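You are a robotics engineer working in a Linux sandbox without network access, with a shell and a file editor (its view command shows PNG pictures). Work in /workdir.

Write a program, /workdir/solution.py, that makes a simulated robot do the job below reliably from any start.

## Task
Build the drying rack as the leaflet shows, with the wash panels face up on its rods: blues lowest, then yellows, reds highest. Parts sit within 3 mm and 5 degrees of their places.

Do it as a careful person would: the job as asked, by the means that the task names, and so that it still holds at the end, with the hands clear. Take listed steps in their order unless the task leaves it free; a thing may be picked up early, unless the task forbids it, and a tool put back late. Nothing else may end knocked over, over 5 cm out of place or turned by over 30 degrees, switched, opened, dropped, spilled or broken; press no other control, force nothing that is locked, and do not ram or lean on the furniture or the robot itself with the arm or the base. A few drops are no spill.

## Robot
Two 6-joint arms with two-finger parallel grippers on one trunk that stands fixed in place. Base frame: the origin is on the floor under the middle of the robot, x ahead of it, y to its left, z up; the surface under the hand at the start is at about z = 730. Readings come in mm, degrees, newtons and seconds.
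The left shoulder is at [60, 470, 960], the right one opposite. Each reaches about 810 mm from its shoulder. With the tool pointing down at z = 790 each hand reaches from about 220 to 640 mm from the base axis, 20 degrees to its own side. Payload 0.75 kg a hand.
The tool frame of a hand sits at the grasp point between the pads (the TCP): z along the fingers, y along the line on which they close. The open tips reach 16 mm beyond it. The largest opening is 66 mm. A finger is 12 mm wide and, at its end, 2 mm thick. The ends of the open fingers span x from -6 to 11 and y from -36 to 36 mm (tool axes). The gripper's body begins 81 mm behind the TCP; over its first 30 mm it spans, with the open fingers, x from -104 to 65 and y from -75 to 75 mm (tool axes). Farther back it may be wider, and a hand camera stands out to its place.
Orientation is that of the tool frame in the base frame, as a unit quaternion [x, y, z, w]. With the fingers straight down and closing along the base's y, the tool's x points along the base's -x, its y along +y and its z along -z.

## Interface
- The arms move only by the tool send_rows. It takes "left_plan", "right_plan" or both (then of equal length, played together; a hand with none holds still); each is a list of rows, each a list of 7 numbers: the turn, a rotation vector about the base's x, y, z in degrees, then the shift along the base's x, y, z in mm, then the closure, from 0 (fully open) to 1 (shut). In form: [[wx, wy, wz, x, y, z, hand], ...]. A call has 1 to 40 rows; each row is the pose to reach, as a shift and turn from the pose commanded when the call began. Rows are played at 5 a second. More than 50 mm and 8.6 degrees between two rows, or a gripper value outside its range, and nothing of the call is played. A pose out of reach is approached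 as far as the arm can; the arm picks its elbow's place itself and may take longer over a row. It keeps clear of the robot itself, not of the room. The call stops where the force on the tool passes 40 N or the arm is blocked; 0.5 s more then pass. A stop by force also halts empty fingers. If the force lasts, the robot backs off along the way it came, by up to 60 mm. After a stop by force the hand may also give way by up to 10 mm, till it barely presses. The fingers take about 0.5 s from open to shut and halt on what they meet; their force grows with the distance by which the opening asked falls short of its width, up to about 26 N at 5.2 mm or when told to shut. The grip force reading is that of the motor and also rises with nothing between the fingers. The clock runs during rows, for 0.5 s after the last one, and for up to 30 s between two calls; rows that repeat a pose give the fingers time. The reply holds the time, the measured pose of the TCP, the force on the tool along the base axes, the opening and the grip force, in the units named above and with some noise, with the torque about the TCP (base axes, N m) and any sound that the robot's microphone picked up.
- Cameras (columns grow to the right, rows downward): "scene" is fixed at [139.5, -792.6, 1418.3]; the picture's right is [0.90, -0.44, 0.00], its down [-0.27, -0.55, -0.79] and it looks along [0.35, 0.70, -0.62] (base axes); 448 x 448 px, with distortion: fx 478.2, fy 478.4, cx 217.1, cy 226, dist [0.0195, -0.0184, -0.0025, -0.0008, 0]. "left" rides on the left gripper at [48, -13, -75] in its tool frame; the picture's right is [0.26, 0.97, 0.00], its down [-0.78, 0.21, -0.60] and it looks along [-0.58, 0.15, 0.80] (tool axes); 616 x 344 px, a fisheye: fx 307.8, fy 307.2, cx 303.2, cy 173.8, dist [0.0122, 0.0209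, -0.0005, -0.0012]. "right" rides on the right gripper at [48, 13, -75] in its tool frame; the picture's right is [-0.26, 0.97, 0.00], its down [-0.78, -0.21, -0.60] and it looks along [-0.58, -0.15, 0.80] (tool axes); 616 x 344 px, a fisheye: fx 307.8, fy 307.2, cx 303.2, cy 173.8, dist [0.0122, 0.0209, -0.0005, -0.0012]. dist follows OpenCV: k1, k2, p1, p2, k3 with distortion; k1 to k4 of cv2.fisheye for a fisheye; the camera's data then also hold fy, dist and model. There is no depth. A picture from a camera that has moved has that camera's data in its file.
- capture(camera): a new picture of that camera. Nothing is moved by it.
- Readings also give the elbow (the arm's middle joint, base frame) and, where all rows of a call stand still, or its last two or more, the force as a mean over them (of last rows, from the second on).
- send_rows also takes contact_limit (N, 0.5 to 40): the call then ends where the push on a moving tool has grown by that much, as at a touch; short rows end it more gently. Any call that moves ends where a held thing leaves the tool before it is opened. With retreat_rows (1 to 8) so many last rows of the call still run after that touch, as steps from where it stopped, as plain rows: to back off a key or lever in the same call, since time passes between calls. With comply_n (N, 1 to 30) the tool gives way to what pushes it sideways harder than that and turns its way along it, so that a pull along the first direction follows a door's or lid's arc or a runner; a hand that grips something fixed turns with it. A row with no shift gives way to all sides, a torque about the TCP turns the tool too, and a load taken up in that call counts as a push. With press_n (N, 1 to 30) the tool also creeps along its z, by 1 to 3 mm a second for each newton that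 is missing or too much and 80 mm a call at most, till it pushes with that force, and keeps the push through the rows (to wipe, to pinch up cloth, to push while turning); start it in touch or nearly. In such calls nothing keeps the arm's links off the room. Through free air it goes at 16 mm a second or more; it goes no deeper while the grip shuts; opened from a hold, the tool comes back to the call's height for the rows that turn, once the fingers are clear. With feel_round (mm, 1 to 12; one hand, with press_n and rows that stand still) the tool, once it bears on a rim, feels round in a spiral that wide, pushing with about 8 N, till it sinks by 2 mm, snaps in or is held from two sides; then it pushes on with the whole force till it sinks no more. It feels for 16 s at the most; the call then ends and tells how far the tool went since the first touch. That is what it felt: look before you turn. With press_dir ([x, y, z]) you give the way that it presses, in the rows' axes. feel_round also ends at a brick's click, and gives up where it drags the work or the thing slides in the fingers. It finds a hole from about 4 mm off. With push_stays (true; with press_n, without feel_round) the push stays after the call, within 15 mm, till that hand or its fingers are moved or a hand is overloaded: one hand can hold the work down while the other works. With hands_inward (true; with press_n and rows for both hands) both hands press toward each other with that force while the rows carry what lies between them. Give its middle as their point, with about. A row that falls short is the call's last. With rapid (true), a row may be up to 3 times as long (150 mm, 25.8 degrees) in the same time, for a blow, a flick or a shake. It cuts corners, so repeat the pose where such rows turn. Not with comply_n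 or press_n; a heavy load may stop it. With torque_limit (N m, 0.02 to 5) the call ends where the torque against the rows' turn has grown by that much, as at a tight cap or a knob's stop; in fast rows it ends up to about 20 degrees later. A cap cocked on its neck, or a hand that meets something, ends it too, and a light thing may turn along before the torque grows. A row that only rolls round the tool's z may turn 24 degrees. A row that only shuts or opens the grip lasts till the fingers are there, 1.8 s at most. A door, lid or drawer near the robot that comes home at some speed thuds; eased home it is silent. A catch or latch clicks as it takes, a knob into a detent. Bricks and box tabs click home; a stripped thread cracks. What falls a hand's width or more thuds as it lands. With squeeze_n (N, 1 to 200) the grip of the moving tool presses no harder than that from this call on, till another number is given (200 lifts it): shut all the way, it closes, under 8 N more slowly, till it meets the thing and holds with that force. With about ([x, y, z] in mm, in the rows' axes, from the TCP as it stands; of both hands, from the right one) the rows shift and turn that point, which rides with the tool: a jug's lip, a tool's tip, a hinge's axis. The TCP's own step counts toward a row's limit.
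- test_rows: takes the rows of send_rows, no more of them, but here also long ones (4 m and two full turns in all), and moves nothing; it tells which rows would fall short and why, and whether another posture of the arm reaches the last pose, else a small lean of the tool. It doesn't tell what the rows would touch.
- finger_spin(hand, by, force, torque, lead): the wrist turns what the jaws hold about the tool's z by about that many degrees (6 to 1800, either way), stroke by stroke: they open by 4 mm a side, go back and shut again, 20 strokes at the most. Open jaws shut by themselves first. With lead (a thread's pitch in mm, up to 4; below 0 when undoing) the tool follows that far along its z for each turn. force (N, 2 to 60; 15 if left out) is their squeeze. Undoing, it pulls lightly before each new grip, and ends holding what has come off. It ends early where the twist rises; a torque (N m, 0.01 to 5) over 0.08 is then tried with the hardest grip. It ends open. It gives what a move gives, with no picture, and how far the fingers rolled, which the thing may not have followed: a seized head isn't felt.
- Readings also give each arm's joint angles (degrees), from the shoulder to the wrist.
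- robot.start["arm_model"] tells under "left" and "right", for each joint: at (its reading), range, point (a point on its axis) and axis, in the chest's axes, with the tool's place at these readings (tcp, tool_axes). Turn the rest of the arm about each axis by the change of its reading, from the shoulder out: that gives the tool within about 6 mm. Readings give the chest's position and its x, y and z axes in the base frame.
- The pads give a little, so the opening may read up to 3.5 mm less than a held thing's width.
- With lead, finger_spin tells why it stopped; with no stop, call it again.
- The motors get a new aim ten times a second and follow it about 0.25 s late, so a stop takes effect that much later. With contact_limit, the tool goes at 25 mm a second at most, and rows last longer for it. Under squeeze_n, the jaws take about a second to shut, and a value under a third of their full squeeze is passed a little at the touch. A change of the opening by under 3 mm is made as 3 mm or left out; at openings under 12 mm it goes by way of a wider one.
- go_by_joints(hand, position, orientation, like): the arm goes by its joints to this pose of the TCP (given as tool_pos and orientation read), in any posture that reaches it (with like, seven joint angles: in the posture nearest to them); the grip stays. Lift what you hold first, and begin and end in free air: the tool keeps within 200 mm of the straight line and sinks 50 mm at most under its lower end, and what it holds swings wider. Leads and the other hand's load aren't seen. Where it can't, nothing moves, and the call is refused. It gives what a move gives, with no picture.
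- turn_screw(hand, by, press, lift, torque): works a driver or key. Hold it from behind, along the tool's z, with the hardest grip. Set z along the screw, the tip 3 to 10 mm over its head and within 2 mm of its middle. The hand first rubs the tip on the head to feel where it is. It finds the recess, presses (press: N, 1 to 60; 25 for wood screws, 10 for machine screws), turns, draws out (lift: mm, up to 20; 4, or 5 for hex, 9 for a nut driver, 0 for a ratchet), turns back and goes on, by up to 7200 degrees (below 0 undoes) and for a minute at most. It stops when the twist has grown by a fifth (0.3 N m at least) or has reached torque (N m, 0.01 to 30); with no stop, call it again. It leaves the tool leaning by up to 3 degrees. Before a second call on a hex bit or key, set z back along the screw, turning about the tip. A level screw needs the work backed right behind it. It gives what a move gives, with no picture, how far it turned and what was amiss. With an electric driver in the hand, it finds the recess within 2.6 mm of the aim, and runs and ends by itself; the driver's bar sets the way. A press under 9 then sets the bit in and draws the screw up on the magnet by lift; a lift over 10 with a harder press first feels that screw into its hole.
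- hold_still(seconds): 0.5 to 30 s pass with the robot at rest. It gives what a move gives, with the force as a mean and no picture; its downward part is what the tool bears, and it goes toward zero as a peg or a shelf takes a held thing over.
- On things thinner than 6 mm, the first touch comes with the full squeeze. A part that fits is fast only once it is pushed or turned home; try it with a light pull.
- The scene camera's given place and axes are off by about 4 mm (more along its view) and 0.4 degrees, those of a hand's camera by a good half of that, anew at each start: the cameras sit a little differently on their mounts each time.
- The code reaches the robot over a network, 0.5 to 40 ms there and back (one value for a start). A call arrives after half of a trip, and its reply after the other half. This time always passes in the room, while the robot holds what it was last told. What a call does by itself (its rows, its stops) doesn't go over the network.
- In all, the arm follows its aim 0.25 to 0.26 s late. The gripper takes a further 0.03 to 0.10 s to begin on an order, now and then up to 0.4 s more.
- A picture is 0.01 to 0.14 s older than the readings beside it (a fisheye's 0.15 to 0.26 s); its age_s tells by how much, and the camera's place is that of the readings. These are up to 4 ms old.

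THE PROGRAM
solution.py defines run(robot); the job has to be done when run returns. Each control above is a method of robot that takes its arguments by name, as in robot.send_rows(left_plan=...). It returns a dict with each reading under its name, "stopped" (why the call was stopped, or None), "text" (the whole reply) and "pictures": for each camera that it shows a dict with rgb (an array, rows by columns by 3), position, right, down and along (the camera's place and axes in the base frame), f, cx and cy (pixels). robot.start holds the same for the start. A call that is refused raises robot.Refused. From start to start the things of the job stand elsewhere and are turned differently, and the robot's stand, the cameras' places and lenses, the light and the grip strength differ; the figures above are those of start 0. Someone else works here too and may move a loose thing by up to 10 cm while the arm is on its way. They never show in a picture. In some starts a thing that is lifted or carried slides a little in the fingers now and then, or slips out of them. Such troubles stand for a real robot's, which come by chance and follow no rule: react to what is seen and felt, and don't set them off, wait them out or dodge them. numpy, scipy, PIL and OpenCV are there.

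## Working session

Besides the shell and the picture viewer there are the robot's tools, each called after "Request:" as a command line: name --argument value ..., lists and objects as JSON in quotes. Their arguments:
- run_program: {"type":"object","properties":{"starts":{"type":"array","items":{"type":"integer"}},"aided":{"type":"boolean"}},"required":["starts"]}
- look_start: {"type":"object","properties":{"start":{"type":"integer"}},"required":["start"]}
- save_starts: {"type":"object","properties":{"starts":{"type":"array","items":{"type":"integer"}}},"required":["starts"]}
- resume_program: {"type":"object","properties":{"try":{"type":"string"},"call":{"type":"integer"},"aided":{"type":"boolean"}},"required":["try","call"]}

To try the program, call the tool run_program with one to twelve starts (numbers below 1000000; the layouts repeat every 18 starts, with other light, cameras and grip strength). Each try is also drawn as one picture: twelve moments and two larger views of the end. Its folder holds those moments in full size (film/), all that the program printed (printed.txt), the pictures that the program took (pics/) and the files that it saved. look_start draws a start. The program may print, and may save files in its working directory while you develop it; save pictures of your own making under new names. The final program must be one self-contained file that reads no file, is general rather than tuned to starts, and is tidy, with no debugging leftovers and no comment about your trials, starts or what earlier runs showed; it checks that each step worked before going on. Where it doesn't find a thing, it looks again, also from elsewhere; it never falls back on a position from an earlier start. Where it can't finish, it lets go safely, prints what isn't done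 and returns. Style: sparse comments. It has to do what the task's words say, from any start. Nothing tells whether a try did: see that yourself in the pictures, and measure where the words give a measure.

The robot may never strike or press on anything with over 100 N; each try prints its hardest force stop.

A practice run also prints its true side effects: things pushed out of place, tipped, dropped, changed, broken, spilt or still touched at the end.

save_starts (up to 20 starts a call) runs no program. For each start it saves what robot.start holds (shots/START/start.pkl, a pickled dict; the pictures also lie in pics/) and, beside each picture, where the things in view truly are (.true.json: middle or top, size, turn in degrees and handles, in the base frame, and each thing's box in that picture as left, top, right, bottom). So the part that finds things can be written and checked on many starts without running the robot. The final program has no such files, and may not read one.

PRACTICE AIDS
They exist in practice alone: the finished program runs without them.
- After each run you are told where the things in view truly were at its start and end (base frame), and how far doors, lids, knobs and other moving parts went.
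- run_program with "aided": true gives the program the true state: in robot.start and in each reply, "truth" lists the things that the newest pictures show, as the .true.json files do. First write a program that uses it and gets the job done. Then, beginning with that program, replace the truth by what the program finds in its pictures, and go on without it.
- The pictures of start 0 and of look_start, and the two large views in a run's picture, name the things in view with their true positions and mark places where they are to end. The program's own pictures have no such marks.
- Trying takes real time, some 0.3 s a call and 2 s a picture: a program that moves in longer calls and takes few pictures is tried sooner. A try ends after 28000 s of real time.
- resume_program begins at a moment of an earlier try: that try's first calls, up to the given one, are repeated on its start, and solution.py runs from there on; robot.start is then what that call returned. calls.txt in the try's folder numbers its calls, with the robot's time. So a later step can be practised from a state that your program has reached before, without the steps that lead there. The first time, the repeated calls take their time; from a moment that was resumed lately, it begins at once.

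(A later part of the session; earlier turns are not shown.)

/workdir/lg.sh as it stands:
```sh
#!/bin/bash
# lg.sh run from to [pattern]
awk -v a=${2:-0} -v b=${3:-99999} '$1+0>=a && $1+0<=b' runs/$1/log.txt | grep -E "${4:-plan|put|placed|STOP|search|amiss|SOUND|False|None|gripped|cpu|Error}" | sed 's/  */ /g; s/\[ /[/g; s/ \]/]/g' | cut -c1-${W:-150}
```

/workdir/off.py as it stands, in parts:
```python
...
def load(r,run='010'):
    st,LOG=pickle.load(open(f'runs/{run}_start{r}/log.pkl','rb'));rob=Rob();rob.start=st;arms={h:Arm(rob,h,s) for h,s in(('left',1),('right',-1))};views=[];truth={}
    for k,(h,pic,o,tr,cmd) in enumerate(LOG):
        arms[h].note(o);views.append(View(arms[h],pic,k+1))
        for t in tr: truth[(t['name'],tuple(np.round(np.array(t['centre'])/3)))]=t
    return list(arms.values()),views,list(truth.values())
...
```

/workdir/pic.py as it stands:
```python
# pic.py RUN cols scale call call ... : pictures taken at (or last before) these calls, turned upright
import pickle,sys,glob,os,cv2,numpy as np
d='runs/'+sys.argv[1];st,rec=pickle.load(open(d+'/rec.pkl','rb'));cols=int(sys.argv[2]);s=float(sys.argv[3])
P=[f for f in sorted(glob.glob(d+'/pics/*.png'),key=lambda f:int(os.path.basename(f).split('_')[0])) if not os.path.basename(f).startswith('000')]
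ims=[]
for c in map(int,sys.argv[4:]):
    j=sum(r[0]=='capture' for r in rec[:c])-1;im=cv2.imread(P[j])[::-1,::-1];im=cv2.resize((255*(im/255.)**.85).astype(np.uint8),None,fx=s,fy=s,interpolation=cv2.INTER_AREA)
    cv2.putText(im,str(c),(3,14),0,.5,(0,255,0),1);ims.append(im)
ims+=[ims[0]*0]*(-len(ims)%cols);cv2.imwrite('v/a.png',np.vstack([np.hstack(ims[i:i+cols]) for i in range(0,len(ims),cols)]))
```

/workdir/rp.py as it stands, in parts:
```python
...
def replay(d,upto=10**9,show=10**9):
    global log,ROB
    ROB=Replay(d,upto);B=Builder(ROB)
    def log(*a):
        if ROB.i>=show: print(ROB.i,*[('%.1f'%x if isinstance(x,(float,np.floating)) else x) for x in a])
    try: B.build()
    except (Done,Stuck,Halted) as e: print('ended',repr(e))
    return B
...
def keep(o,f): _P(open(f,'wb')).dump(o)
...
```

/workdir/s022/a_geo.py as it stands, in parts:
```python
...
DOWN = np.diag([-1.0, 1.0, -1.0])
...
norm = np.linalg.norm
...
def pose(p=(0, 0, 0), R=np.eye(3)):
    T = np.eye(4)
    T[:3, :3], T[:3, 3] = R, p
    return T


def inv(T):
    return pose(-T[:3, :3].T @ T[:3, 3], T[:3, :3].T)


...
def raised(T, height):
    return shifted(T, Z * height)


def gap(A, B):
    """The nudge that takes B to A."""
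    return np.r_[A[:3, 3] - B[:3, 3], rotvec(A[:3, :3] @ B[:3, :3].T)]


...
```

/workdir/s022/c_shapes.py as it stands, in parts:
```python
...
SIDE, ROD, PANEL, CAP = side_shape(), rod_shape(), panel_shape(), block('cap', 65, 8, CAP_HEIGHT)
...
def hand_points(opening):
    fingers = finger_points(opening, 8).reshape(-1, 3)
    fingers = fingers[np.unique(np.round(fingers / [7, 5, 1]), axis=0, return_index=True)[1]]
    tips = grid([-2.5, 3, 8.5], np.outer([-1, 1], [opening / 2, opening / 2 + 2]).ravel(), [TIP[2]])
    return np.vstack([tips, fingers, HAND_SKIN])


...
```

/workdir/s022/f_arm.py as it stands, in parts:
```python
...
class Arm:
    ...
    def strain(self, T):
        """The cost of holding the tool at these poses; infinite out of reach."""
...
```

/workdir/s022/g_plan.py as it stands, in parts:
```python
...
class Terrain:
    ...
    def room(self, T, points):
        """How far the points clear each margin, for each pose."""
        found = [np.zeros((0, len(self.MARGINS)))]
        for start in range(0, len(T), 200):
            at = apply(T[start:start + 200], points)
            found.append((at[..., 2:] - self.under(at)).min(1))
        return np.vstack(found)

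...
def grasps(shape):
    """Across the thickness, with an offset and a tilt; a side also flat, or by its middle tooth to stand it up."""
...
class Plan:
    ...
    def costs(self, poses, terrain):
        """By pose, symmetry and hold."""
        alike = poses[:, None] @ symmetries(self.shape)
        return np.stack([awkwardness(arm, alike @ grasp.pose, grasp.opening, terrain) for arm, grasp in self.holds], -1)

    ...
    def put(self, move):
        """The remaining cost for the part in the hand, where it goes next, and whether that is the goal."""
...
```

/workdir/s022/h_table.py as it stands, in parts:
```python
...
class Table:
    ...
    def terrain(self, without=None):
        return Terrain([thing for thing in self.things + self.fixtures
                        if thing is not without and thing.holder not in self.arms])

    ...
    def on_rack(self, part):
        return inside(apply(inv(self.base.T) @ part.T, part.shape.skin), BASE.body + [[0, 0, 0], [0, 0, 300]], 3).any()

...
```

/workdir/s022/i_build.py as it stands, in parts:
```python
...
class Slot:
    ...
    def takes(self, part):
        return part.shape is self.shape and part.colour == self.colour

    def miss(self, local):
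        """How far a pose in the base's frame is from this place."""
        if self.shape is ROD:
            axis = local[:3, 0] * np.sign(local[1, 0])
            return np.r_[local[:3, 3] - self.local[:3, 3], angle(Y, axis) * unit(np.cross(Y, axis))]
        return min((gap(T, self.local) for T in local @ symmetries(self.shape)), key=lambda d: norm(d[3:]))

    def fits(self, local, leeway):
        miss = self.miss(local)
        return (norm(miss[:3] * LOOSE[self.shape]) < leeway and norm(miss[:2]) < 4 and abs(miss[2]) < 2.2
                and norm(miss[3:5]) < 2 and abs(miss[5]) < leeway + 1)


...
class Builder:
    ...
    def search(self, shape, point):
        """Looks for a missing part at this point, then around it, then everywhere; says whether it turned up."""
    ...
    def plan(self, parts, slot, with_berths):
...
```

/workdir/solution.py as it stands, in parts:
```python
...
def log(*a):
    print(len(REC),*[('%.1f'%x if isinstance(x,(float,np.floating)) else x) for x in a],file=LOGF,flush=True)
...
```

```bash
cd /workdir && cat > t43.py <<'E'
# landing error of panels by grasp
import re,glob,sys,numpy as np
np.set_printoptions(precision=1,suppress=True,linewidth=200)
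V=lambda l,k=0:np.array([float(x) for x in re.findall(r'\[(.*?)\]',l)[k].split()])
R=[]
for f in sorted(glob.glob('runs/%s_start*/log.txt'%sys.argv[1])):
    cur=None
    for l in open(f):
        if ' plan ' in l: cur=dict(arm='L' if ' left from' in l else 'R',g=V(l,1),fr=V(l,0),at=l.split()[0],put=None,ih=None)
        if cur is None: continue
        if ' gripped ' in l: cur['grip']=V(l);cur['w']=float(l.split()[2])
        if ' in hand ' in l: cur['ih']=V(l,2)
        if ' to ' in l: cur['to']=V(l);cur['fin']='True' in l
        if ' put ' in l: cur['put']=V(l)
        if ' placed ' in l and cur.get('w',0)>45 and cur['ih'] is not None:
            v=V(l);e=v[:2]-cur['put'][:2] if cur['fin'] else v[:2]-cur['to'][:2]
            R.append((round(cur['g'][4]),round(cur['g'][0]),f[14:16],cur['at'],cur['arm'],'F' if cur['fin'] else 'b','z%d'%cur['to'][2],'err',e,'ih',cur['ih'][[0,1,2,4,5]],'grip',cur['grip'][:3]))
for r in sorted(R,key=lambda r:r[:4]): print(*r)
E
python t43.py 022 | sed 's/  */ /g; s/\[ /[/g'
```

```text
-42 -57 40 257 R b z752 err [0.3 0.4] ih [-0.1 -0.3 0.6 -0. -0.5] grip [0.9 -0.4 0. ]
-42 -57 40 399 R b z752 err [-0.3 0. ] ih [-0.3 0.2 1.3 -0.5 0. ] grip [0.2 -0.3 -1. ]
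-42 -57 44 862 R b z752 err [0.4 0.1] ih [-0.3 0.5 0.5 -0. 0.5] grip [-1.1 0.2 -0.3]
-42 -54 40 1112 R F z867 err [1.4 -0.4] ih [0.1 -0.4 0.6 -0.2 -0.7] grip [-1.5 -2. -0.8]
-42 -54 40 174 R F z794 err [1.4 -0.3] ih [0.2 0.3 0.5 -0.1 -0.2] grip [-0.9 -1.7 0.3]
-42 -54 40 203 R F z794 err [0.9 -0.7] ih [-0. 0.2 0.1 0.1 0. ] grip [1. 0.2 0.4]
-42 -54 40 235 R b z742 err [-35.2 -128.7] ih [-0.1 1.4 0.7 0. 0.9] grip [1.3 1.3 0.1]
-42 -54 40 320 R F z794 err [1.3 1. ] ih [0.3 -1.1 1.5 -0.2 -1.6] grip [-0.9 -2.3 -1.3]
-42 -54 40 347 R b z742 err [-34.8 -125.2] ih [-0.2 -0.5 0.6 -0.6 -0.7] grip [1.3 -0.2 3.5]
-42 -54 40 377 R b z742 err [-35.9 -126.3] ih [0. 1.2 1.1 -0.1 0.9] grip [0.8 1.5 1.5]
-42 -54 40 464 R F z794 err [1.8 -0.6] ih [0.1 -0. 1. -0.1 -0.2] grip [-1.4 -1.8 0.1]
-42 -54 40 492 R F z794 err [2.3 -0.2] ih [-0. 0. 0.1 0.1 -0.5] grip [0.2 -0.4 0.4]
-42 -54 40 610 R F z794 err [1.9 -0.4] ih [0. -0.3 1.1 0.2 -0.8] grip [1.2 -1.1 -1. ]
-42 -54 40 803 R F z830 err [1.9 -0.4] ih [0. 0.3 0.9 -0. -0.3] grip [-1. -0.5 -0.1]
-42 -54 44 1129 R F z866 err [2.3 -1. ] ih [0.3 -1.8 0.5 -0. -1.7] grip [0.1 -1.4 -0.7]
-42 -54 44 235 R F z794 err [0.5 -0.9] ih [-0. 0.1 0.8 -0.1 -0. ] grip [0.4 -1.3 0.4]
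-42 -54 44 343 R b z752 err [0. -0.5] ih [-0.1 -0.2 0.6 -0.4 -0.2] grip [-0.3 -1.5 -2.4]
-42 -54 44 449 R F z794 err [2.5 -1.6] ih [-0. -1.3 1.2 -0.4 -1.3] grip [0.4 -3.3 -0.5]
-42 -54 44 674 R F z830 err [1.8 -2.1] ih [-0.1 -0.6 0.8 -0.3 -0.7] grip [0.3 -1.8 -1.7]
-42 -54 44 837 R b z742 err [-27.9 -186.2] ih [-0.1 1.3 1.5 -0. 1.5] grip [-1.7 0.7 1.9]
-42 -54 44 934 R F z830 err [1.8 -1. ] ih [0.1 -1.1 0.5 -0. -1.1] grip [-0.5 -1.4 0.4]
-42 -54 51 230 R F z794 err [3.9 -0.4] ih [0.5 -1.5 1.7 -0.3 -1.4] grip [-0.6 -3.2 -0.6]
-42 -54 51 255 R b z752 err [-0.3 0. ] ih [-0.2 -0.8 0.5 -0. -0.7] grip [-0.7 -1.9 -1.4]
-42 -54 51 384 R F z794 err [3.6 -0.2] ih [0.1 -1.3 1.1 -0.4 -1.3] grip [-0.5 -2.7 -0.6]
-42 -54 51 411 R b z752 err [0.6 -0.1] ih [0. -0. -1.4 2.3 -0. ] grip [-1. -1.2 0.2]
-42 -18 40 1154 R F z867 err [1.2 -0.1] ih [-0.1 0.3 0.2 0.3 -0.3] grip [1.3 -0.5 0.2]
-42 -18 44 725 L b z830 err [1.7 -1. ] ih [0.3 0.1 1.5 0.3 -0.3] grip [0.1 -2.4 2.2]
-42 -18 44 803 L F z830 err [2. 0.] ih [0.5 0.4 0.6 0.3 -0. ] grip [-0.8 -0.9 -0.7]
-42 -18 49 169 R F z794 err [1.3 -0.2] ih [0.3 -0.1 0.9 0.1 -0.7] grip [-0.6 -2.6 -0.8]
-42 -18 49 353 R F z830 err [2.1 -0.9] ih [0.1 0.4 0.7 -0.4 0.6] grip [-0.2 1.2 1.2]
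-42 -18 49 556 R F z866 err [1.7 -0.6] ih [0.7 -0. 0.9 -0.3 -0.4] grip [-1.7 -2.7 -0.3]
-32 -52 42 184 L F z794 err [1.1 -0.3] ih [-0.3 -0.2 0.3 0.2 -0.6] grip [-1.2 -0.8 -1. ]
-32 -52 51 181 R b z794 err [0.9 -1.7] ih [0.2 0.4 0.4 -0. 0.5] grip [-0.6 -0.5 0.6]
-32 -17 40 1131 R F z867 err [1.9 -0.2] ih [-0.4 0.3 1.2 -1.1 -0.3] grip [-2.2 -2.6 -0.8]
-32 -17 40 530 R F z794 err [1.4 -0.3] ih [0. 0.4 0.6 -0.1 0.1] grip [0.7 -0.3 0.9]
-32 -17 40 832 R F z830 err [0.6 -0.1] ih [0.4 0.3 0.5 0.1 -0. ] grip [-0.7 -0.3 -0. ]
-32 -17 42 210 R F z794 err [1. 0.4] ih [0.6 0.3 0.4 0.1 -0.3] grip [-1.3 -3.1 -1.2]
-32 -17 42 236 R b z752 err [1.3 2. ] ih [0.4 0.4 0.7 -0.2 -0.2] grip [-0.3 -0.9 0.8]
-32 -17 44 1158 L F z866 err [1.2 -0.6] ih [-0.5 0.2 0.5 -0.2 0.2] grip [-1.4 -0.5 -1.2]
-32 -17 44 1179 R F z866 err [0.4 -0.6] ih [0.2 0. 0.4 -0.1 0.2] grip [-0.2 -1.6 0.8]
-32 -17 44 393 R b z752 err [0.1 0.3] ih [-1. 0.1 -0.1 -0.2 0. ] grip [1. -0.4 0.2]
-32 -17 44 480 L F z794 err [0.8 -0.1] ih [-0.4 0.1 -0.5 0.5 -0.1] grip [0.8 -0.8 -0. ]
-32 -17 44 701 L F z830 err [2.2 -0.8] ih [0.1 0.4 0.4 0.1 0.3] grip [-0.5 0.1 -2.1]
-32 -17 44 747 L F z830 err [1.6 -0.5] ih [-0. 0.2 0.5 0.4 -0.2] grip [-0.3 -0.7 0.6]
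-32 -17 44 774 L F z830 err [1.5 -0.1] ih [0.3 0.2 0.6 -0. 0.4] grip [-0.1 0.5 -1.5]
-32 -3 42 162 R b z794 err [1. 0.1] ih [0.4 0.2 1.3 -0.5 0.4] grip [-2. 1.5 -0.2]
-32 -3 51 204 L F z794 err [1.1 -0.5] ih [-0.1 0.5 0.6 0.3 0.2] grip [-0.2 -1.7 0.3]
-22 -15 44 261 R F z794 err [0.4 -0.6] ih [0.6 -0.1 0.9 -0.1 -0.2] grip [-0.6 -1.6 -0.2]
-22 -15 44 508 R F z794 err [1. -0.6] ih [0.8 -0.3 1.1 -0.1 -0.5] grip [-0.5 -1. 0. ]
-22 -15 44 958 R F z830 err [-0. -0.5] ih [0.9 0.1 0.6 -0.3 -0.1] grip [-0.8 -0.3 -1.2]
-22 -15 49 192 R F z794 err [0.7 -0.3] ih [0.2 0.1 0.5 0.3 -0.5] grip [-1.2 -2.4 -1.4]
-22 -15 49 380 L F z830 err [0.5 0.7] ih [-0.3 0.4 0.2 0.4 0.2] grip [-0. 0.4 -1.6]
-22 -15 49 579 R F z866 err [0.2 -0.6] ih [1. 0.1 0.1 0.2 -0.6] grip [0.4 -1.1 -0.6]
-12 -13 40 1092 R b z752 err [-1.4 -0.2] ih [0.4 0.5 0.2 -0.1 -0.1] grip [0.9 -0.1 0.7]
-12 -13 45 206 R F z794 err [0.9 -0.5] ih [0.7 0.5 0.5 -0. -0.6] grip [1.5 -1.5 0.1]
-12 -13 45 408 R F z830 err [0.4 0. ] ih [0.6 0.5 -0.4 2.8 0.1] grip [2.3 -1. -0.2]
-12 -13 45 602 R F z866 err [0.9 -0.3] ih [0.5 0.5 -0.8 2.4 0.7] grip [1.4 -0.5 0.6]
-12 -13 49 406 R F z830 err [-0.2 -0.3] ih [1.1 0.1 0.4 -0.3 -0.1] grip [-0.1 -0.7 -0.8]
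-12 1 45 433 R F z830 err [1.4 -0.5] ih [0.3 0.7 0.1 -0.5 0.1] grip [1.2 -0.1 1. ]
-12 1 45 460 R F z830 err [0.1 -0.5] ih [-0.1 0.6 0.3 0.1 -0.2] grip [0.1 1. 0.1]
0 -46 51 278 L b z742 err [-31.8 -113.8] ih [0.1 -0.2 4.4 -4.2 -0.7] grip [-1.1 -0.9 1.8]
0 -46 51 299 L b z742 err [2.1 -0.4] ih [-0.4 -0.4 0.7 -0.1 -0.8] grip [-0.4 -1.1 -0.8]
0 -46 51 359 L F z794 err [1. 0.3] ih [-0.4 0. 1.9 -0.4 -0.3] grip [0.8 -0.1 0.2]
0 -46 51 433 L b z742 err [-32.6 -114.2] ih [-0.8 0.4 1.6 -0.2 -0.1] grip [0.3 0.1 1.7]
0 -46 51 463 L b z742 err [-32.7 -113.5] ih [-0.3 -0.9 1.5 0.4 -1.3] grip [0. -1.2 0.6]
0 -46 51 492 L b z742 err [-31.5 -113.9] ih [-0.4 -0. 1.7 0.1 -0.7] grip [-1.7 -0.1 -0.6]
0 -46 51 519 L b z742 err [-31.5 -112.2] ih [-0. -0.3 2.7 -3.1 -0.7] grip [-0.6 -0.1 0.3]
0 -46 51 544 L b z742 err [-30.3 -110.7] ih [-0.3 -1. 1.5 -2.3 -1.2] grip [1.5 -2.1 1.1]
0 -11 44 654 R b z752 err [-0.7 -0.4] ih [0.6 -0.1 -0.8 0.2 -0.1] grip [0.9 -1.2 0.2]
0 -11 45 625 R F z866 err [0.6 -0.6] ih [-0.3 0.6 0.6 -0. 0.2] grip [-0.3 1.2 0. ]
0 3 40 784 R b z752 err [0.4 1. ] ih [0.5 0.2 1.4 -1.9 0.1] grip [0.5 -0.8 -0.1]
0 3 45 229 R F z794 err [0.9 -0.6] ih [0.1 0.6 0.3 -0.3 0.2] grip [0.3 -0.8 -0. ]
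0 3 45 388 R b z752 err [0.2 -0.1] ih [0.5 0.6 -0.3 -0.1 0.3] grip [2.2 -1.3 -0.2]
0 3 49 334 R b z752 err [-0.4 -0.9] ih [0.3 -0. 0.1 0.4 -0.1] grip [1. -0.3 0.3]
```

```bash
cd /workdir && cat > t44.py <<'E'
# rod shifts seen after each move, by kind of move
import re,glob,sys,numpy as np,collections
V=lambda l,k=0:np.array([float(x) for x in re.findall(r'\[(.*?)\]',l)[k].split()])
R=collections.defaultdict(list)
for f in sorted(glob.glob('runs/%s_start*/log.txt'%sys.argv[1])):
    cur=None
    for l in open(f):
        if ' plan ' in l:
            m=re.search(r'(side|rod|panel|cap)',l);cur=dict(k=m.group(1) if m else 'X',rack=V(l)[2]>780,sh=[],grip=False,tilt=round(V(l,1)[4]))
        if cur is None: continue
        if ' gripped ' in l: cur['grip']=True
        if ' seen rod True' in l and cur['grip']: cur['sh'].append(V(l,2)[1])
        if ' placed ' in l and cur['sh']:
            s=max(cur['sh'],key=abs);R[cur['k'],'from rack' if cur['rack'] else 'from mat',cur['tilt']<-35].append(s)
for k in sorted(R): print(k,len(R[k]),*['%.1f'%x for x in sorted(R[k])])
E
python t44.py 022; W=150 ./lg.sh 022_start40 1180 1262 'plan|put|placed|caged|in hand|seen cap|gripped'
```

```text
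('cap', 'from mat', False) 3 -0.8 -0.7 -0.3
('cap', 'from mat', True) 1 7.4
('panel', 'from mat', False) 18 -0.6 -0.4 -0.3 -0.2 -0.2 -0.0 0.2 0.3 0.3 0.3 0.4 0.4 0.4 0.6 0.6 0.7 0.8 1.1
('panel', 'from mat', True) 15 -2.5 -2.0 -1.6 -1.6 -1.1 -0.8 -0.6 -0.3 -0.2 0.3 0.4 0.5 0.6 0.8 0.9
('panel', 'from rack', False) 9 -0.7 -0.4 -0.2 -0.2 -0.2 0.3 0.8 1.0 2.4
('panel', 'from rack', True) 5 -1.6 -0.7 -0.3 1.0 1.1
('rod', 'from mat', False) 32 -1.7 -1.6 -1.5 -1.3 -1.3 -1.2 -0.9 -0.9 -0.8 -0.8 -0.8 -0.8 -0.7 -0.6 -0.4 -0.3 -0.3 -0.3 0.1 0.2 0.2 0.3 0.3 0.4 0.4 0.5 0.6 0.7 0.8 0.8 0.8 0.9
('rod', 'from rack', False) 8 -1.9 -0.9 -0.5 -0.3 0.3 0.4 0.8 1.4
('side', 'from mat', False) 9 -1.2 -1.2 -0.8 -0.8 -0.7 -0.7 0.2 0.2 5.0
('side', 'from mat', True) 1 0.5
1180 seen cap None [60. 55.6] [8. 7.] [0.1 5.2 -0.1 0. -0. 0.1]
1182 seen cap True [67.3 80.8] [96. 24.] [-0.6 2.1 -0. -0. -0. 0.3]
1186 gripped 17.3 [-1.6 -1.1 -0.5 -0.1 0.4 -0.4]
1188 in hand [82.5 53.3] [38. 13.] [-0.2 0.6 -0.5 0. -0.2 0.1]
1190 in hand [83.3 70.6] [40. 15.] [0.2 -0.3 -1. 0. 1. 0.1]
1195 put [0.3 -0.4 15.8 -0.1 -0.3 -0.1]
1197 caged [-0.1 -0.4 10. -0.3 0.6 -0.6] [83. 42.1] [45. 17.]
1199 gripped 17.2 [1.8 -1.1 -5. -0.5 1.1 -0.8]
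1202 in hand [72.3 35.7] [45. 12.] [-0.2 -0.1 -1.3 0.1 1.1 -0.]
1206 put [-0.1 0.3 15.6 0.1 -0.2 0.]
1208 caged [-2.7 -0.5 9.7 0. 0.7 -0.3] [76.8 75.] [54. 10.]
1210 gripped 17.1 [-0.3 -0.7 -6.8 0.1 3.1 -0.5]
1213 in hand [68.8 75.] [46. 10.] [-0.7 -0.4 -0.2 -0.2 0.7 -0.1]
1218 put [1. -0.2 16.4 -0.4 -0.1 -0.]
1220 caged [-0.1 -0.7 10.1 -0. 1. -0.3] [87.5 76.9] [54. 11.]
1222 gripped 17.1 [-1.9 -1.2 -7.9 -0.3 4.8 -0.2]
1225 in hand [76.6 83.3] [45. 10.] [-0.3 -0.6 -0.3 -0.2 0.3 0.3]
1232 put [-1.7 0.4 15.7 -0.2 -0.1 0.2]
1234 caged [-2. -0.2 10.4 0.2 1.1 -0.2] [91.5 92.3] [57. 11.]
1236 gripped 17.1 [-2.5 -1.3 -7.7 -0.2 6.4 0.3]
1239 in hand [83. 84.6] [45. 11.] [0.3 -0.9 0.1 -0.2 -0. 0.3]
1243 put [3. 0.5 15.3 0.1 0.1 0.1]
1245 caged [2.2 0.1 10.3 -0.1 1. -0.1] [90.9 92.3] [53. 11.]
1247 gripped 17.1 [-3. -1.2 -8.9 -0.4 7.3 0.5]
1250 in hand [74. 41.7] [48. 10.] [0.3 -0.5 -0.5 -0.2 0. 0.3]
1257 put [-3.2 -1. 15.2 0. 0.1 -0.2]
1259 caged [-3.1 -1.2 10.2 0.6 1. -0.1] [91.8 92.3] [59. 11.]
1261 gripped 16.7 [-2.3 -1.4 -11.5 0.4 8.3 0.3]
```

```bash
cd /workdir && grep -n "cap" runs/022_start40/log.txt | awk '$1+0<1000' | cut -c1-140 | head; grep " plan " runs/022_start40/log.txt | sed 's/  */ /g' | cut -c1-110 | sed -n '28,60p' | grep -E "None|rod"; python pic.py 022_start40 3 0.8 14 1180 1182 1188 1197 1245
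```

```text
14:50   found cap [93.7 90.6] 66.0 [ 487.1 -126.3  751. ] [  0.   0. -90.] True
15:50   found cap [77.8 86.9] 64.1 [487.   37.4 751. ] [  0.  -0. -90.] True
926 plan the far rod, 120 mm up 20.6 False left from [438.4 240.8 753.5] grasp [-24.1 0. 10.4 0. -12. 0. ] 28
949 plan the far rod, 120 mm up 12.2 True right from [398.4 -46.4 753.3] grasp [-26. 0. 10.4 0. -22. 0. ] 28
970 plan the far rod, 120 mm up 12.1 True right from [438.6 -44.1 753. ] grasp [-26. 0. 10.4 0. -22. 0. ] 28
992 plan the far rod, 120 mm up 12.9 True right from [438.5 -44.3 753.3] grasp [31.5 0. 8.1 0. 22. 0. ] 28
1029 plan the far rod, 120 mm up 14.7 True right from [629.4 -41.9 862. ] grasp [ -2.8 0. 10.1 0. -32. 0. ] 28
1068 plan the near rod, 120 mm up 14.2 True left from [398.2 240.8 753.5] grasp [-27.8 0. 10.1 0. -32. 0. ] 28
1603 plan None inf False left from [601.5 27.1 875.6] grasp [ 3. 0. 20.5 0. 0. 0. ] 38
1603 plan None inf False left from [613.4 -9.6 869.5] grasp [ 3. 0. 11.5 0. 0. 0. ] 66.0
```

View /workdir/v/a.png

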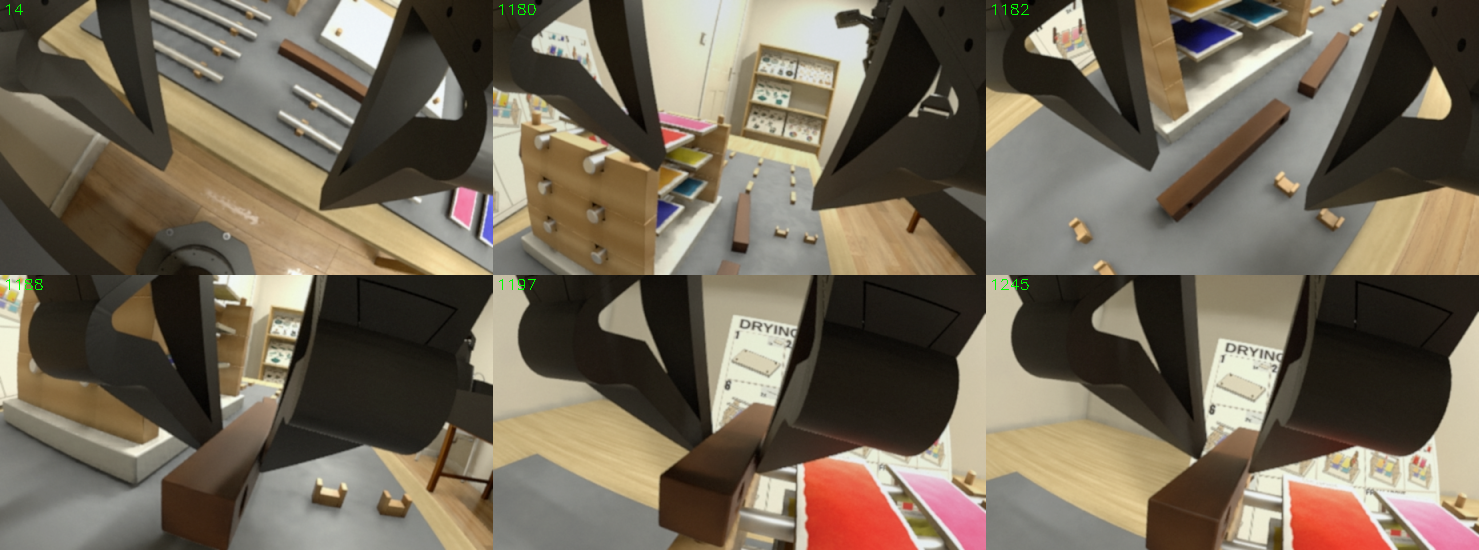

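```bash
cd /workdir && W=140 ./lg.sh 022_start40 926 1030 'plan|put|placed|gripped| to |down'; python pic.py 022_start40 3 0.8 14 15 16 938 948 951 961 969 972 991 994 1004
```

```text
926 placed [0.1 -0.1 -0.1 0. 0. -0.5]
926 plan the far rod, 120 mm up 20.6 False left from [438.4 240.8 753.5] grasp [-24.1 0. 10.4 0. -12. 0.] 28
932 down [-0. -1.3 0.3 0. -0.2 -0.2]
933 gripped 8.5 [0.2 -0.9 0.3 0.3 -0.3 -0.3]
935 to False 13.9 [398.9 -44.9 753.5]
937 to False 14.0 [398.9 -44.9 753.5]
949 placed [398.4 -46.4 753.3]
949 plan the far rod, 120 mm up 12.2 True right from [398.4 -46.4 753.3] grasp [-26. 0. 10.4 0. -22. 0.] 28
954 down [-0.8 -0.1 0.1 0.1 0.1 -0.]
955 gripped 8.5 [-1.2 -1. -0.3 -0.1 0.3 -0.2]
957 to True 5.2 [629.8 -43.8 862.]
959 to False 15.1 [437.8 -44.7 753.5]
970 placed [438.6 -44.1 753.]
970 plan the far rod, 120 mm up 12.1 True right from [438.6 -44.1 753.] grasp [-26. 0. 10.4 0. -22. 0.] 28
976 down [-0.4 -0.7 -0.8 0. -0.1 -0.]
977 gripped 8.5 [-0.7 -1.8 -0.9 -0.3 0.1 -0.3]
979 to False 15.2 [437.8 -44.7 753.5]
981 to False 15.3 [437.8 -44.7 753.5]
992 placed [438.5 -44.3 753.3]
992 plan the far rod, 120 mm up 12.9 True right from [438.5 -44.3 753.3] grasp [31.5 0. 8.1 0. 22. 0.] 28
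997 down [-1. 0. -0.6 -0. 0.1 -0.3]
998 gripped 8.5 [-1.1 -0.4 -0.5 -0. 0.3 -0.5]
1000 to True 5.5 [629.4 -45.1 862.]
1002 to True 5.6 [630. -44.4 862.]
1008 put [0.1 0.7 14. -0. -0.2 0.1]
1029 placed [-0.4 1.9 0. -0. 0. 0.1]
1029 plan the far rod, 120 mm up 14.7 True right from [629.4 -41.9 862.] grasp [-2.8 0. 10.1 0. -32. 0.] 28
```

View /workdir/v/a.png

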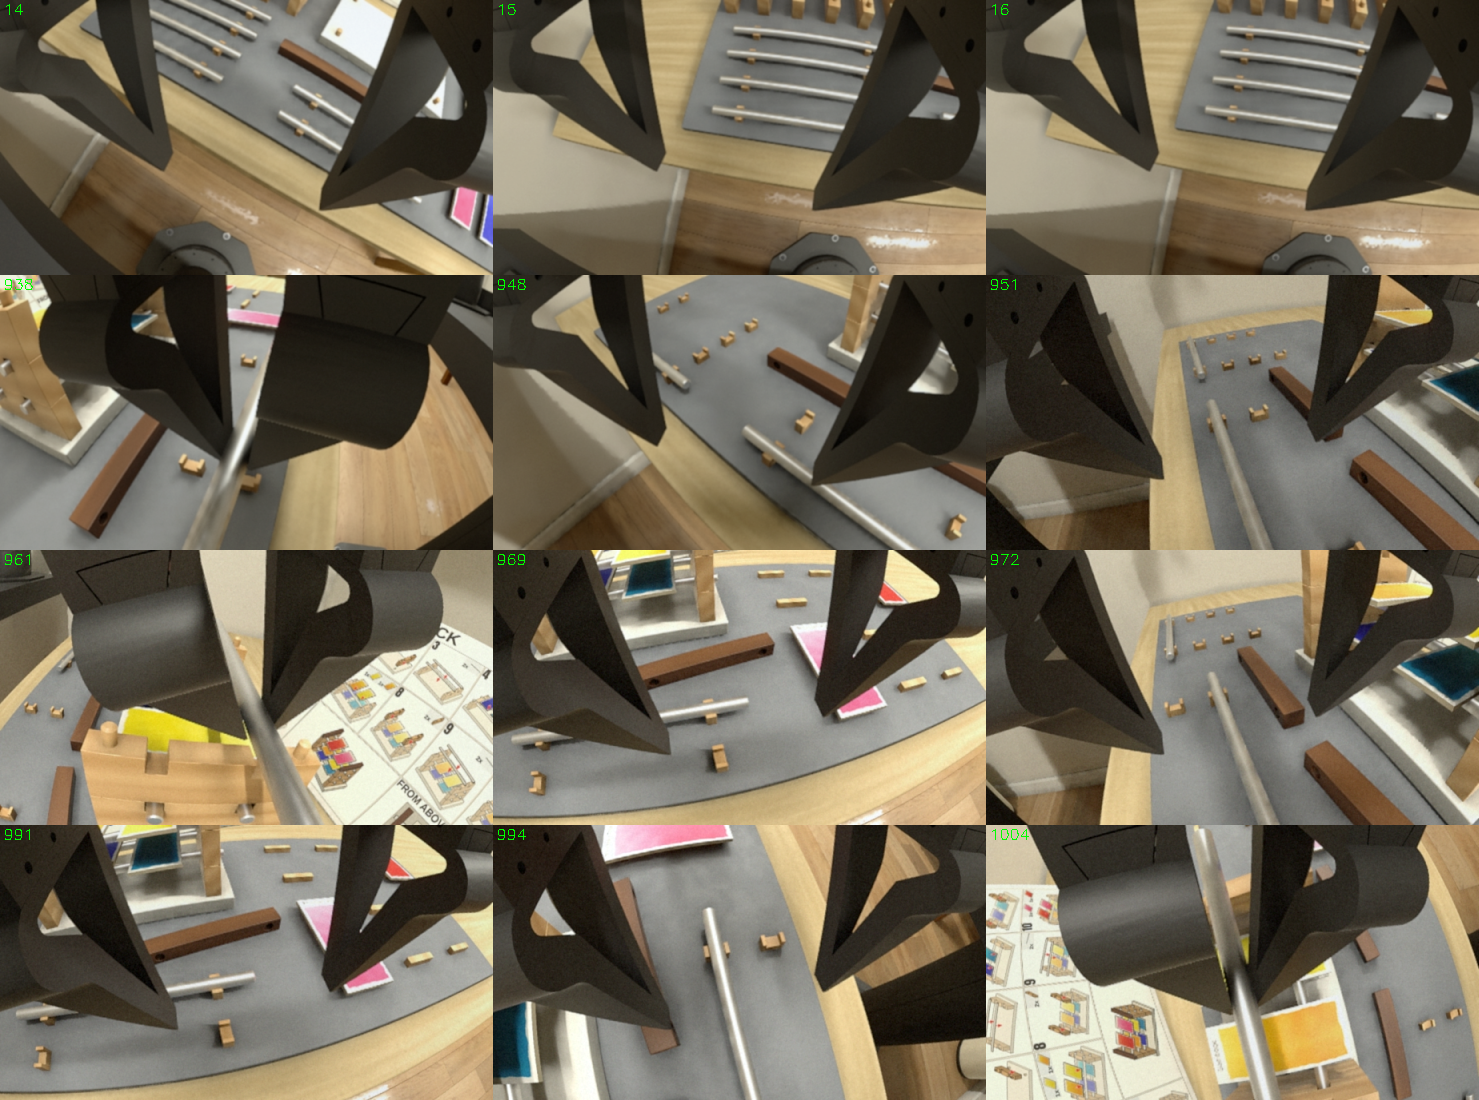

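```bash
cd /workdir && cat > t45.py <<'E'
# crops of a world point in all pictures where it is visible from the near side
import pickle,sys,glob,os,cv2,numpy as np
def crops(run,P,n=8):
    d='runs/'+run;st,rec=pickle.load(open(d+'/rec.pkl','rb'))
    F=[f for f in sorted(glob.glob(d+'/pics/*.png'),key=lambda f:int(os.path.basename(f).split('_')[0])) if not os.path.basename(f).startswith('000')]
    out=[];j=-1
    for i,r in enumerate(rec):
        if r[0]!='capture': continue
        j+=1;p=list(r[2]['pictures'].values())[0];v=np.array(P)-p['position'];c=np.array([v@p[k] for k in('right','down','along')])
        a=np.arctan2(np.hypot(*c[:2]),c[2]);uv=c[:2]/np.hypot(*c[:2])*a*p['f']+[p['cx'],p['cy']]
        if v[0]>.45*np.linalg.norm(v) and np.linalg.norm(v)<330 and 60<uv[0]<556 and 150<uv[1]<300: out.append((i+1,j,uv))
    ims=[]
    for k in np.unique(np.linspace(0,len(out)-1,n).astype(int)):
        i,j,uv=out[k];im=cv2.getRectSubPix(cv2.imread(F[j]),(180,130),tuple(uv.astype(float)))[::-1,::-1].copy();cv2.putText(im,str(i),(3,14),0,.5,(0,255,0),1);ims.append(im)
    return np.hstack(ims+[ims[0]*0]*(n-len(ims)))
cv2.imwrite('v/a.png',np.vstack([crops(r,P) for r in('022_start40','020_start40') for P in((488,-127,751),(488,37,751))]))
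E
python t45.py; grep -A12 "plan the left cap" runs/020_start40/log.txt | grep gripped; grep -h -A14 "plan the .* cap" runs/0{19,20,22}_*/log.txt | grep gripped | awk '{printf "%s ",$3}'
```

```text
1201   gripped 14.8 [-1.9 -0.2  0.   0.1  0.4 -0.1]
14.8 15.1 14.8 14.8 14.8 14.8 14.9 14.9 14.9 15.0 14.7 15.1 15.1 14.8 14.8 15.0 15.0 15.0 15.0 15.0 15.0 14.8 14.8 15.0 15.0 15.2 15.2 15.0 15.1 15.0 15.0 14.9 14.9 15.2 14.9 15.1 0.0 15.1 14.9 14.9 17.3 17.3 17.4 17.4 14.8 14.8 14.8 14.8 15.0 15.1 
```

View /workdir/v/a.png

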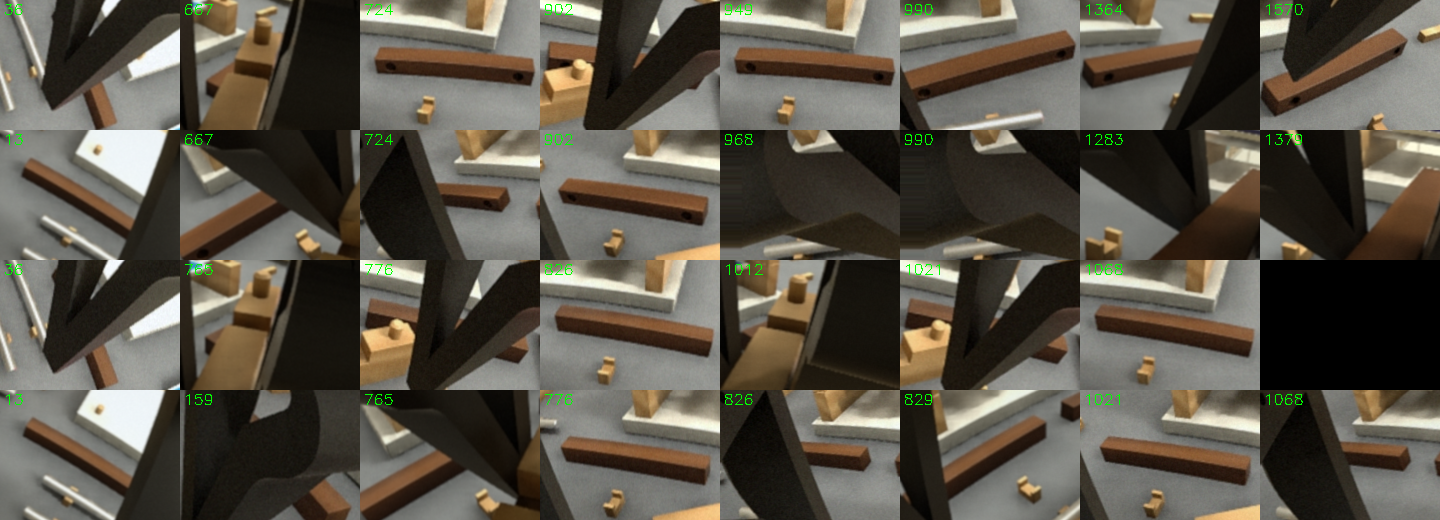

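```bash
cd /workdir && grep "found cap" runs/020_start40/log.txt | cut -c1-100; grep " look " runs/022_start40/log.txt | awk '$1<730' | grep -oE "^[0-9]+| c[0-9]+/[0-9]+" | tr '\n' ' ' | grep -oE "[0-9]+ +c[0-9/]+( +c[0-9/]+)?" | tr '\n' ';' | sed 's/  */ /g'; echo; W=120 ./lg.sh 022_start40 50 670 'plan' | sed 's/plan the//; s/grasp//; s/ mm up//'
```

```text
50   found cap [96.3 92.7] 71.4 [ 486.4 -125.3  751. ] [  0.    0.  -89.8] True
50   found cap [90.1 79.3] 70.3 [485.8  38.6 751. ] [  0.   -0.  -89.8] True
61 c78/26 c95/78;74 c62/95;86 c65/37;94 c13/105 c30/102;97 c13/84;104 c74/28;106 c15/68 c7/25;121 c41/120;123 c23/44 c17/120;129 c24/55;131 c20/79;143 c74/78;146 c15/112;149 c32/47 c18/69;158 c42/47 c36/23;160 c17/54;171 c4/37;174 c25/44 c54/72;177 c40/104;183 c38/74;185 c20/120 c27/93;197 c47/49;200 c59/34;203 c27/87;213 c22/120 c16/77;224 c45/57;226 c25/63;229 c16/113;232 c17/63;235 c98/59;249 c20/120 c15/68;257 c33/55;269 c39/120;281 c74/81;284 c12/105 c60/28;287 c17/66;290 c98/56;296 c13/106 c59/25;304 c70/23;306 c21/73;317 c75/89;320 c15/106 c61/29;323 c41/107;330 c35/80;332 c24/120 c25/94;341 c47/47;344 c65/37;347 c26/85;368 c22/120 c14/71;377 c34/53;390 c21/120 c12/65;399 c37/55;413 c42/120;423 c61/35;425 c6/40;428 c26/46 c46/76;431 c13/39;434 c25/120 c67/59;437 c31/96 c34/42;440 c87/29;449 c71/49;451 c14/59;461 c4/37;464 c26/34 c50/79;467 c36/102;473 c39/74;475 c22/120 c28/95;486 c47/53;489 c66/35;492 c25/93;512 c23/120 c13/61;524 c46/54;527 c64/36;530 c24/89;542 c12/71;550 c40/85;552 c26/60;555 c17/116;566 c14/35;579 c15/104;582 c48/37;584 c51/57;610 c57/32;621 c25/120 c20/77;632 c47/48;656 c16/112;667 c22/55;676 c30/32 c44/120;678 c46/72;685 c57/72;700 c44/109;703 c50/120;712 c61/83;721 c38/67;724 c25/112 c46/56;726 c20/69 c23/71;
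50  left side, 18 13.6 True left from [624. 120.3 760.]  [-46.4 0. 35. 0. -32. 0.] 38
74  right side, 18 28.9 False left from [623.8 168.4 760.]  [11.2 0. 34.6 0. -42. 0.] 26
94  right side, 18 17.5 True right from [508.3 -13.9 760.2]  [-47.8 0. 34.6 0. -42. 0.] 38
121  far rod, 48 11.5 True right from [437.8 -44.7 753.5]  [-26. 0. 10.4 0. -22. 0.] 28
146  near rod, 48 8.2 True right from [398.9 -44.9 753.5]  [0.9 0. 10.4 0. -12. 0.] 28
174  left ultramarine panel, 52 23.9 True right from [463.2 -329.5 753.5]  [-53.5 0. 10.9 0. -42. 0.]
203  left ultramarine panel, 52 19.8 True right from [605.9 -9.4 796.7]  [-53.5 0. 10.9 0. -42. 0.] 6
235 plan None 25.9 False right from [604.1 -10.5 796.1]  [-53.5 0. 10.9 0. -42. 0.] 60
257 plan None 25.7 False right from [603. -11.4 796.8]  [-57.1 0. 15. 0. -42. 0.] 66.0
277  far rod, 48 14.0 True right from [632.7 -46.6 789.6]  [-26. 0. 10.4 0. -22. 0.] 28
320  left ultramarine panel, 52 23.8 True right from [463.5 -329.1 753.4]  [-53.5 0. 10.9 0. -42. 0.]
347 plan None 23.8 False right from [604.3 -7.2 796.9]  [-53.5 0. 10.9 0. -42. 0.] 66.0
377 plan None 26.0 False right from [603.4 -7.9 796.2]  [-53.5 0. 10.9 0. -42. 0.] 60
399 plan None 26.5 False right from [602.3 -9. 796.2]  [-57.1 0. 15. 0. -42. 0.] 66.0
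421  near rod, 48 8.6 True right from [574.9 -46.5 789.6]  [-1. 0. 10.4 0. -22. 0.] 28
464  left ultramarine panel, 52 23.7 True right from [462.9 -329.5 753.4]  [-53.5 0. 10.9 0. -42. 0.]
492  left ultramarine panel, 52 19.6 True right from [604.1 -10.1 797.1]  [-53.5 0. 10.9 0. -42. 0.] 
530  right phthalo panel, 52 11.2 True right from [615.2 -244.5 753.5]  [-16.8 0. 11.6 0. -32. 0.] 66
555  left side, 54 13.7 True left from [623.9 216.5 760.]  [-46.4 0. 35. 0. -32. 0.] 38
584 plan None 12.7 False left from [602.6 45.3 813.8]  [-16.8 0. 34.6 0. -42. 0.] 38
610  left ultramarine panel, 52 19.6 True right from [604.1 -8.8 796.8]  [-53.5 0. 10.9 0. -42. 0.] 6
632  left side, 54 12.5 True left from [643.3 152.9 760.]  [-16.8 0. 34.6 0. -42. 0.] 38
656  right side, 54 17.4 False left from [624. 360.6 760.]  [-12.6 0. 35. 0. -12. 0.] 38
```

```bash
cd /workdir
cat > t46.py <<'E'
import re,glob,sys,numpy as np
np.set_printoptions(precision=1,suppress=True,linewidth=200)
V=lambda l,k=0:np.array([float(x) for x in re.findall(r'\[(.*?)\]',l)[k].split()])
import collections;R=collections.defaultdict(list)
for f in sorted(glob.glob('runs/%s_start*/log.txt'%sys.argv[1])):
    cur=None
    for l in open(f):
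        if ' plan ' in l: cur=dict(arm='L' if ' left from' in l else 'R',g=V(l,1),rod=' rod,' in l,put=None)
        if cur is None: continue
        if ' put ' in l: cur['put']=V(l)
        if ' placed ' in l and cur['rod'] and cur['put'] is not None: R[cur['arm'],round(cur['g'][4]),round(cur['g'][0]/25)].append(V(l)[1]-cur['put'][1])
for k in sorted(R): print(k,np.array(R[k]))
E
python t46.py 022; ls runs/022_start44; python -c "
import cv2;im=cv2.imread('runs/022_start44/film.png');print(im.shape)"
```

```text
('L', -32, -1) [-0.7  0.5]
('L', -22, -1) [-0.5]
('L', -22, 0) [-0.3]
('L', -12, -1) [-0.8 -1.2 -0.9]
('L', -12, 0) [-0.9 -0.2  0.  -0.7 -0.4  0.   0.2 -1.  -0.8 -1.3  0.7 -0.9]
('L', 22, 0) [0.2]
('L', 22, 1) [0.8 0.9]
('R', -32, 0) [0.3]
('R', -22, -1) [ 0.   0.4 -0.3  0.3 -0.2]
('R', -22, 0) [ 0.2 -0.3  0.8]
('R', -12, 0) [-0.3 -1.2  0.3]
('R', 0, 0) [0.8]
('R', 22, 1) [1.2]
calls.txt
film
film.png
log.txt
pics
printed.txt
rec.pkl
solution.py
(1000, 1280, 3)
```

```bash
cd /workdir && ls runs/022_start44/film | tr '\n' ' '; python -c "
import cv2;im=cv2.imread('runs/022_start44/film.png');cv2.imwrite('v/a.png',im[500:])"
```

```text
00_0s.png 01_54s.png 02_165s.png 03_268s.png 04_424s.png 05_667s.png 06_1021s.png 07_1262s.png 08_1557s.png 09_1923s.png 10_2500s.png 11_2940s.png 
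```

View /workdir/v/a.png

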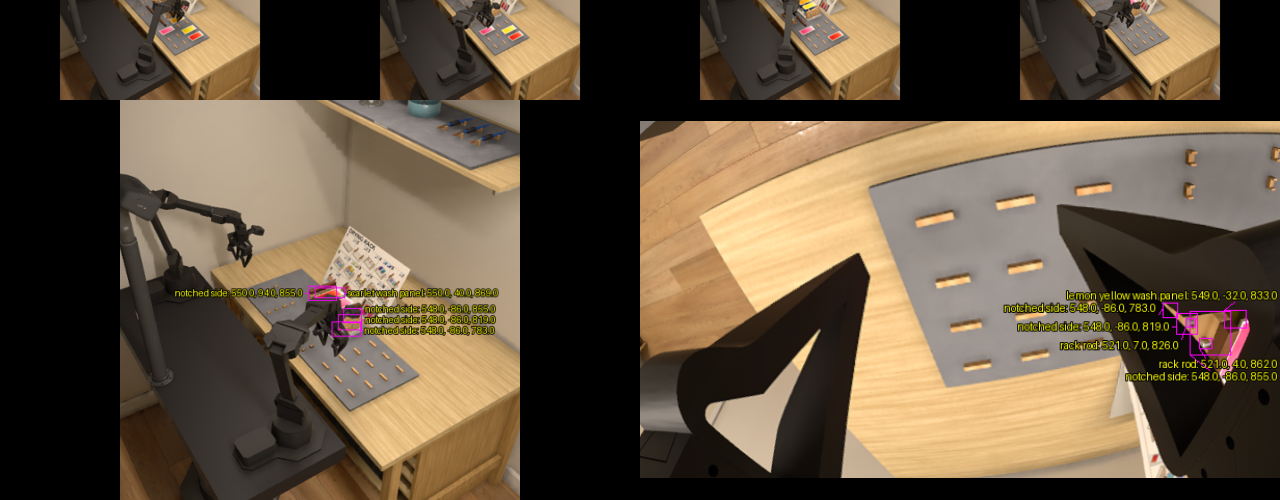

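```bash
cd /workdir && cat > t47.py <<'E'
# base estimate steps per move
import re,glob,sys,numpy as np
np.set_printoptions(precision=1,suppress=True,linewidth=200)
V=lambda l,k=0:np.array([float(x) for x in re.findall(r'\[(.*?)\]',l)[k].split()])
for f in sorted(glob.glob('runs/%s_start*/log.txt'%sys.argv[1])):
    tot=np.zeros(3);last=tot.copy();name='';out=[]
    for l in open(f):
        if ' look ' in l: tot+=V(l,1)
        if ' plan ' in l:
            if np.abs(tot-last)[:2].max()>1.6: out.append('%s %s'%(name,tot-last))
            last=tot.copy();m=re.search(r'(side|rod|panel|cap)',l);name=l.split()[0]+':'+(m.group(1) if m else 'X')+('@rack' if V(l)[2]>780 else '')
    print(f[9:16],tot,*out)
E
python t47.py 022 | sed 's/  */ /g'
```

```text
start40 [-3.1 1.4 -0.7] 277:rod@rack [-1.9 -2.1 0. ] 421:rod@rack [-0.5 -1.7 0.2] 656:side [ 1.9 0.3 -0.3] 992:rod [ 0.5 1.7 -0.1] 1092:panel [-0.1 1.7 0.3] 1112:panel [-1. -1.8 -0.3] 1178:cap [ 1. -1.8 -0.1]
start42 [-0.8 0.6 0.5]
start44 [-6. -0.1 -0.5] 91:side [ 0.5 2. -0.1] 117:rod [ 0.1 -2. 0.3] 343:X@rack [-1.9 -0.3 1.3] 393:X@rack [ 2.3 0. -1.2] 415:rod@rack [-3.3 -1.7 0.1] 674:panel [-0.6 -1.8 0.2] 887:rod@rack [-1.5 -2. -0.4]
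start45 [-0.3 -1.4 -0. ]
start49 [ 0. 0.4 -0.1] 353:panel [ 0.1 -2.1 -0.2]
start51 [ 0.5 1.1 -0.2] 101:side [ 0.7 1.8 -0.1] 131:rod [-0.6 -1.8 0.1]
```

```bash
cd /workdir
cat > t41.py <<'E'
exec(open('rp.py').read())
B=replay('022_start42',upto=257)
for t in B.table.things[2:]:
    if B.table.on_rack(t):
        L=inv(B.table.base.T)@t.T;s=min((s for s in B.slots if s.takes(t)),key=lambda s:norm(s.miss(L)[:3]));print(s,s.miss(L),t.leeway,s.fits(L,t.leeway))
keep(B,'st/b42.pkl')
p=[t for t in B.table.things if t.colour=='ultramarine'][0];pl=B.plan([p],None,True);c=pl.costs(p.T[None],B.table.terrain(p))[0,0]
print(np.sort(c)[:10],np.sort(pl.onward)[:5],np.sort(c+pl.onward)[:5])
for arm in B.arms:
  for g in grasps(PANEL):
    T=(p.T@g.pose)[None];s=max(arm.strain(T)[0],arm.strain(raised(T,30))[0])
    if s<20 and g.opening==60 and abs(g.pose[0,3])<20: print(arm.name,gap(g.pose,pose(R=DOWN))[[0,2,4]],'%.1f'%s,B.table.terrain(p).room(T,hand_points(g.opening))[0])
E
export OMP_NUM_THREADS=1; time python t41.py | head -30
```

```text
ended Stuck('a panel is out of reach')
the left ultramarine panel, 52 mm up [ 1.8 -0.2  0.  -0.  -0.   0. ] 2.3 True
the left side, 18 mm up [-0.4 -0.1  0.  -0.   0.   0.2] 2.3 True
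the right side, 18 mm up [ 0.1  0.   0.  -0.   0.  -0.2] 2.3 True
the far rod, 48 mm up [-0.3 -2.3 -0.1 -0.   0.  -0.1] 2.3 False
the near rod, 48 mm up [-0.2 -1.2  0.   0.  -0.   0. ] 2.3 True
[3.  3.  3.  3.  3.1 3.1 3.1 3.1 3.8 3.9] [0.2 0.2 0.2 0.2 0.2] [inf inf inf inf inf]
left [ -2.8  11.6 -32. ] 3.7 [ 14.5  14.5  11.6  -4.1 -26. ]
left [ -5.7  16.2 -32. ] 3.6 [ 20.9  19.2  16.2   0.6 -21.3]
left [ -4.5  10.9 -42. ] 3.8 [ 11.9  10.2   7.7  -4.3 -26. ]
left [ -8.1  15.  -42. ] 3.7 [ 16.   16.    8.9  -0.2 -22. ]
left [ 11.2  11.6 -32. ] 4.6 [ -0.4  -0.4  -5.8 -11.2 -25.9]
left [  8.3  16.2 -32. ] 4.4 [ 19.2   4.3   1.8  -4.2 -21.3]
left [  9.5  10.9 -42. ] 4.2 [  1.1   1.1  -5.8 -11.3 -26. ]
left [  5.9  15.  -42. ] 4.1 [ 14.3   5.2   2.7  -4.2 -21.9]
left [-17.  17. -22.] 4.1 [ 12.2  12.2   9.7  -5.8 -20.5]
left [-16.8  11.6 -32. ] 3.0 [  5.    5.    2.5 -11.2 -26. ]
left [-19.7  16.2 -32. ] 2.9 [  9.6   9.6   7.1  -6.6 -21.3]
left [-18.5  10.9 -42. ] 3.5 [  2.8   2.8   0.3  -4.3 -26. ]
real	0m47.798s
user	0m47.387s
sys	0m0.200s
```

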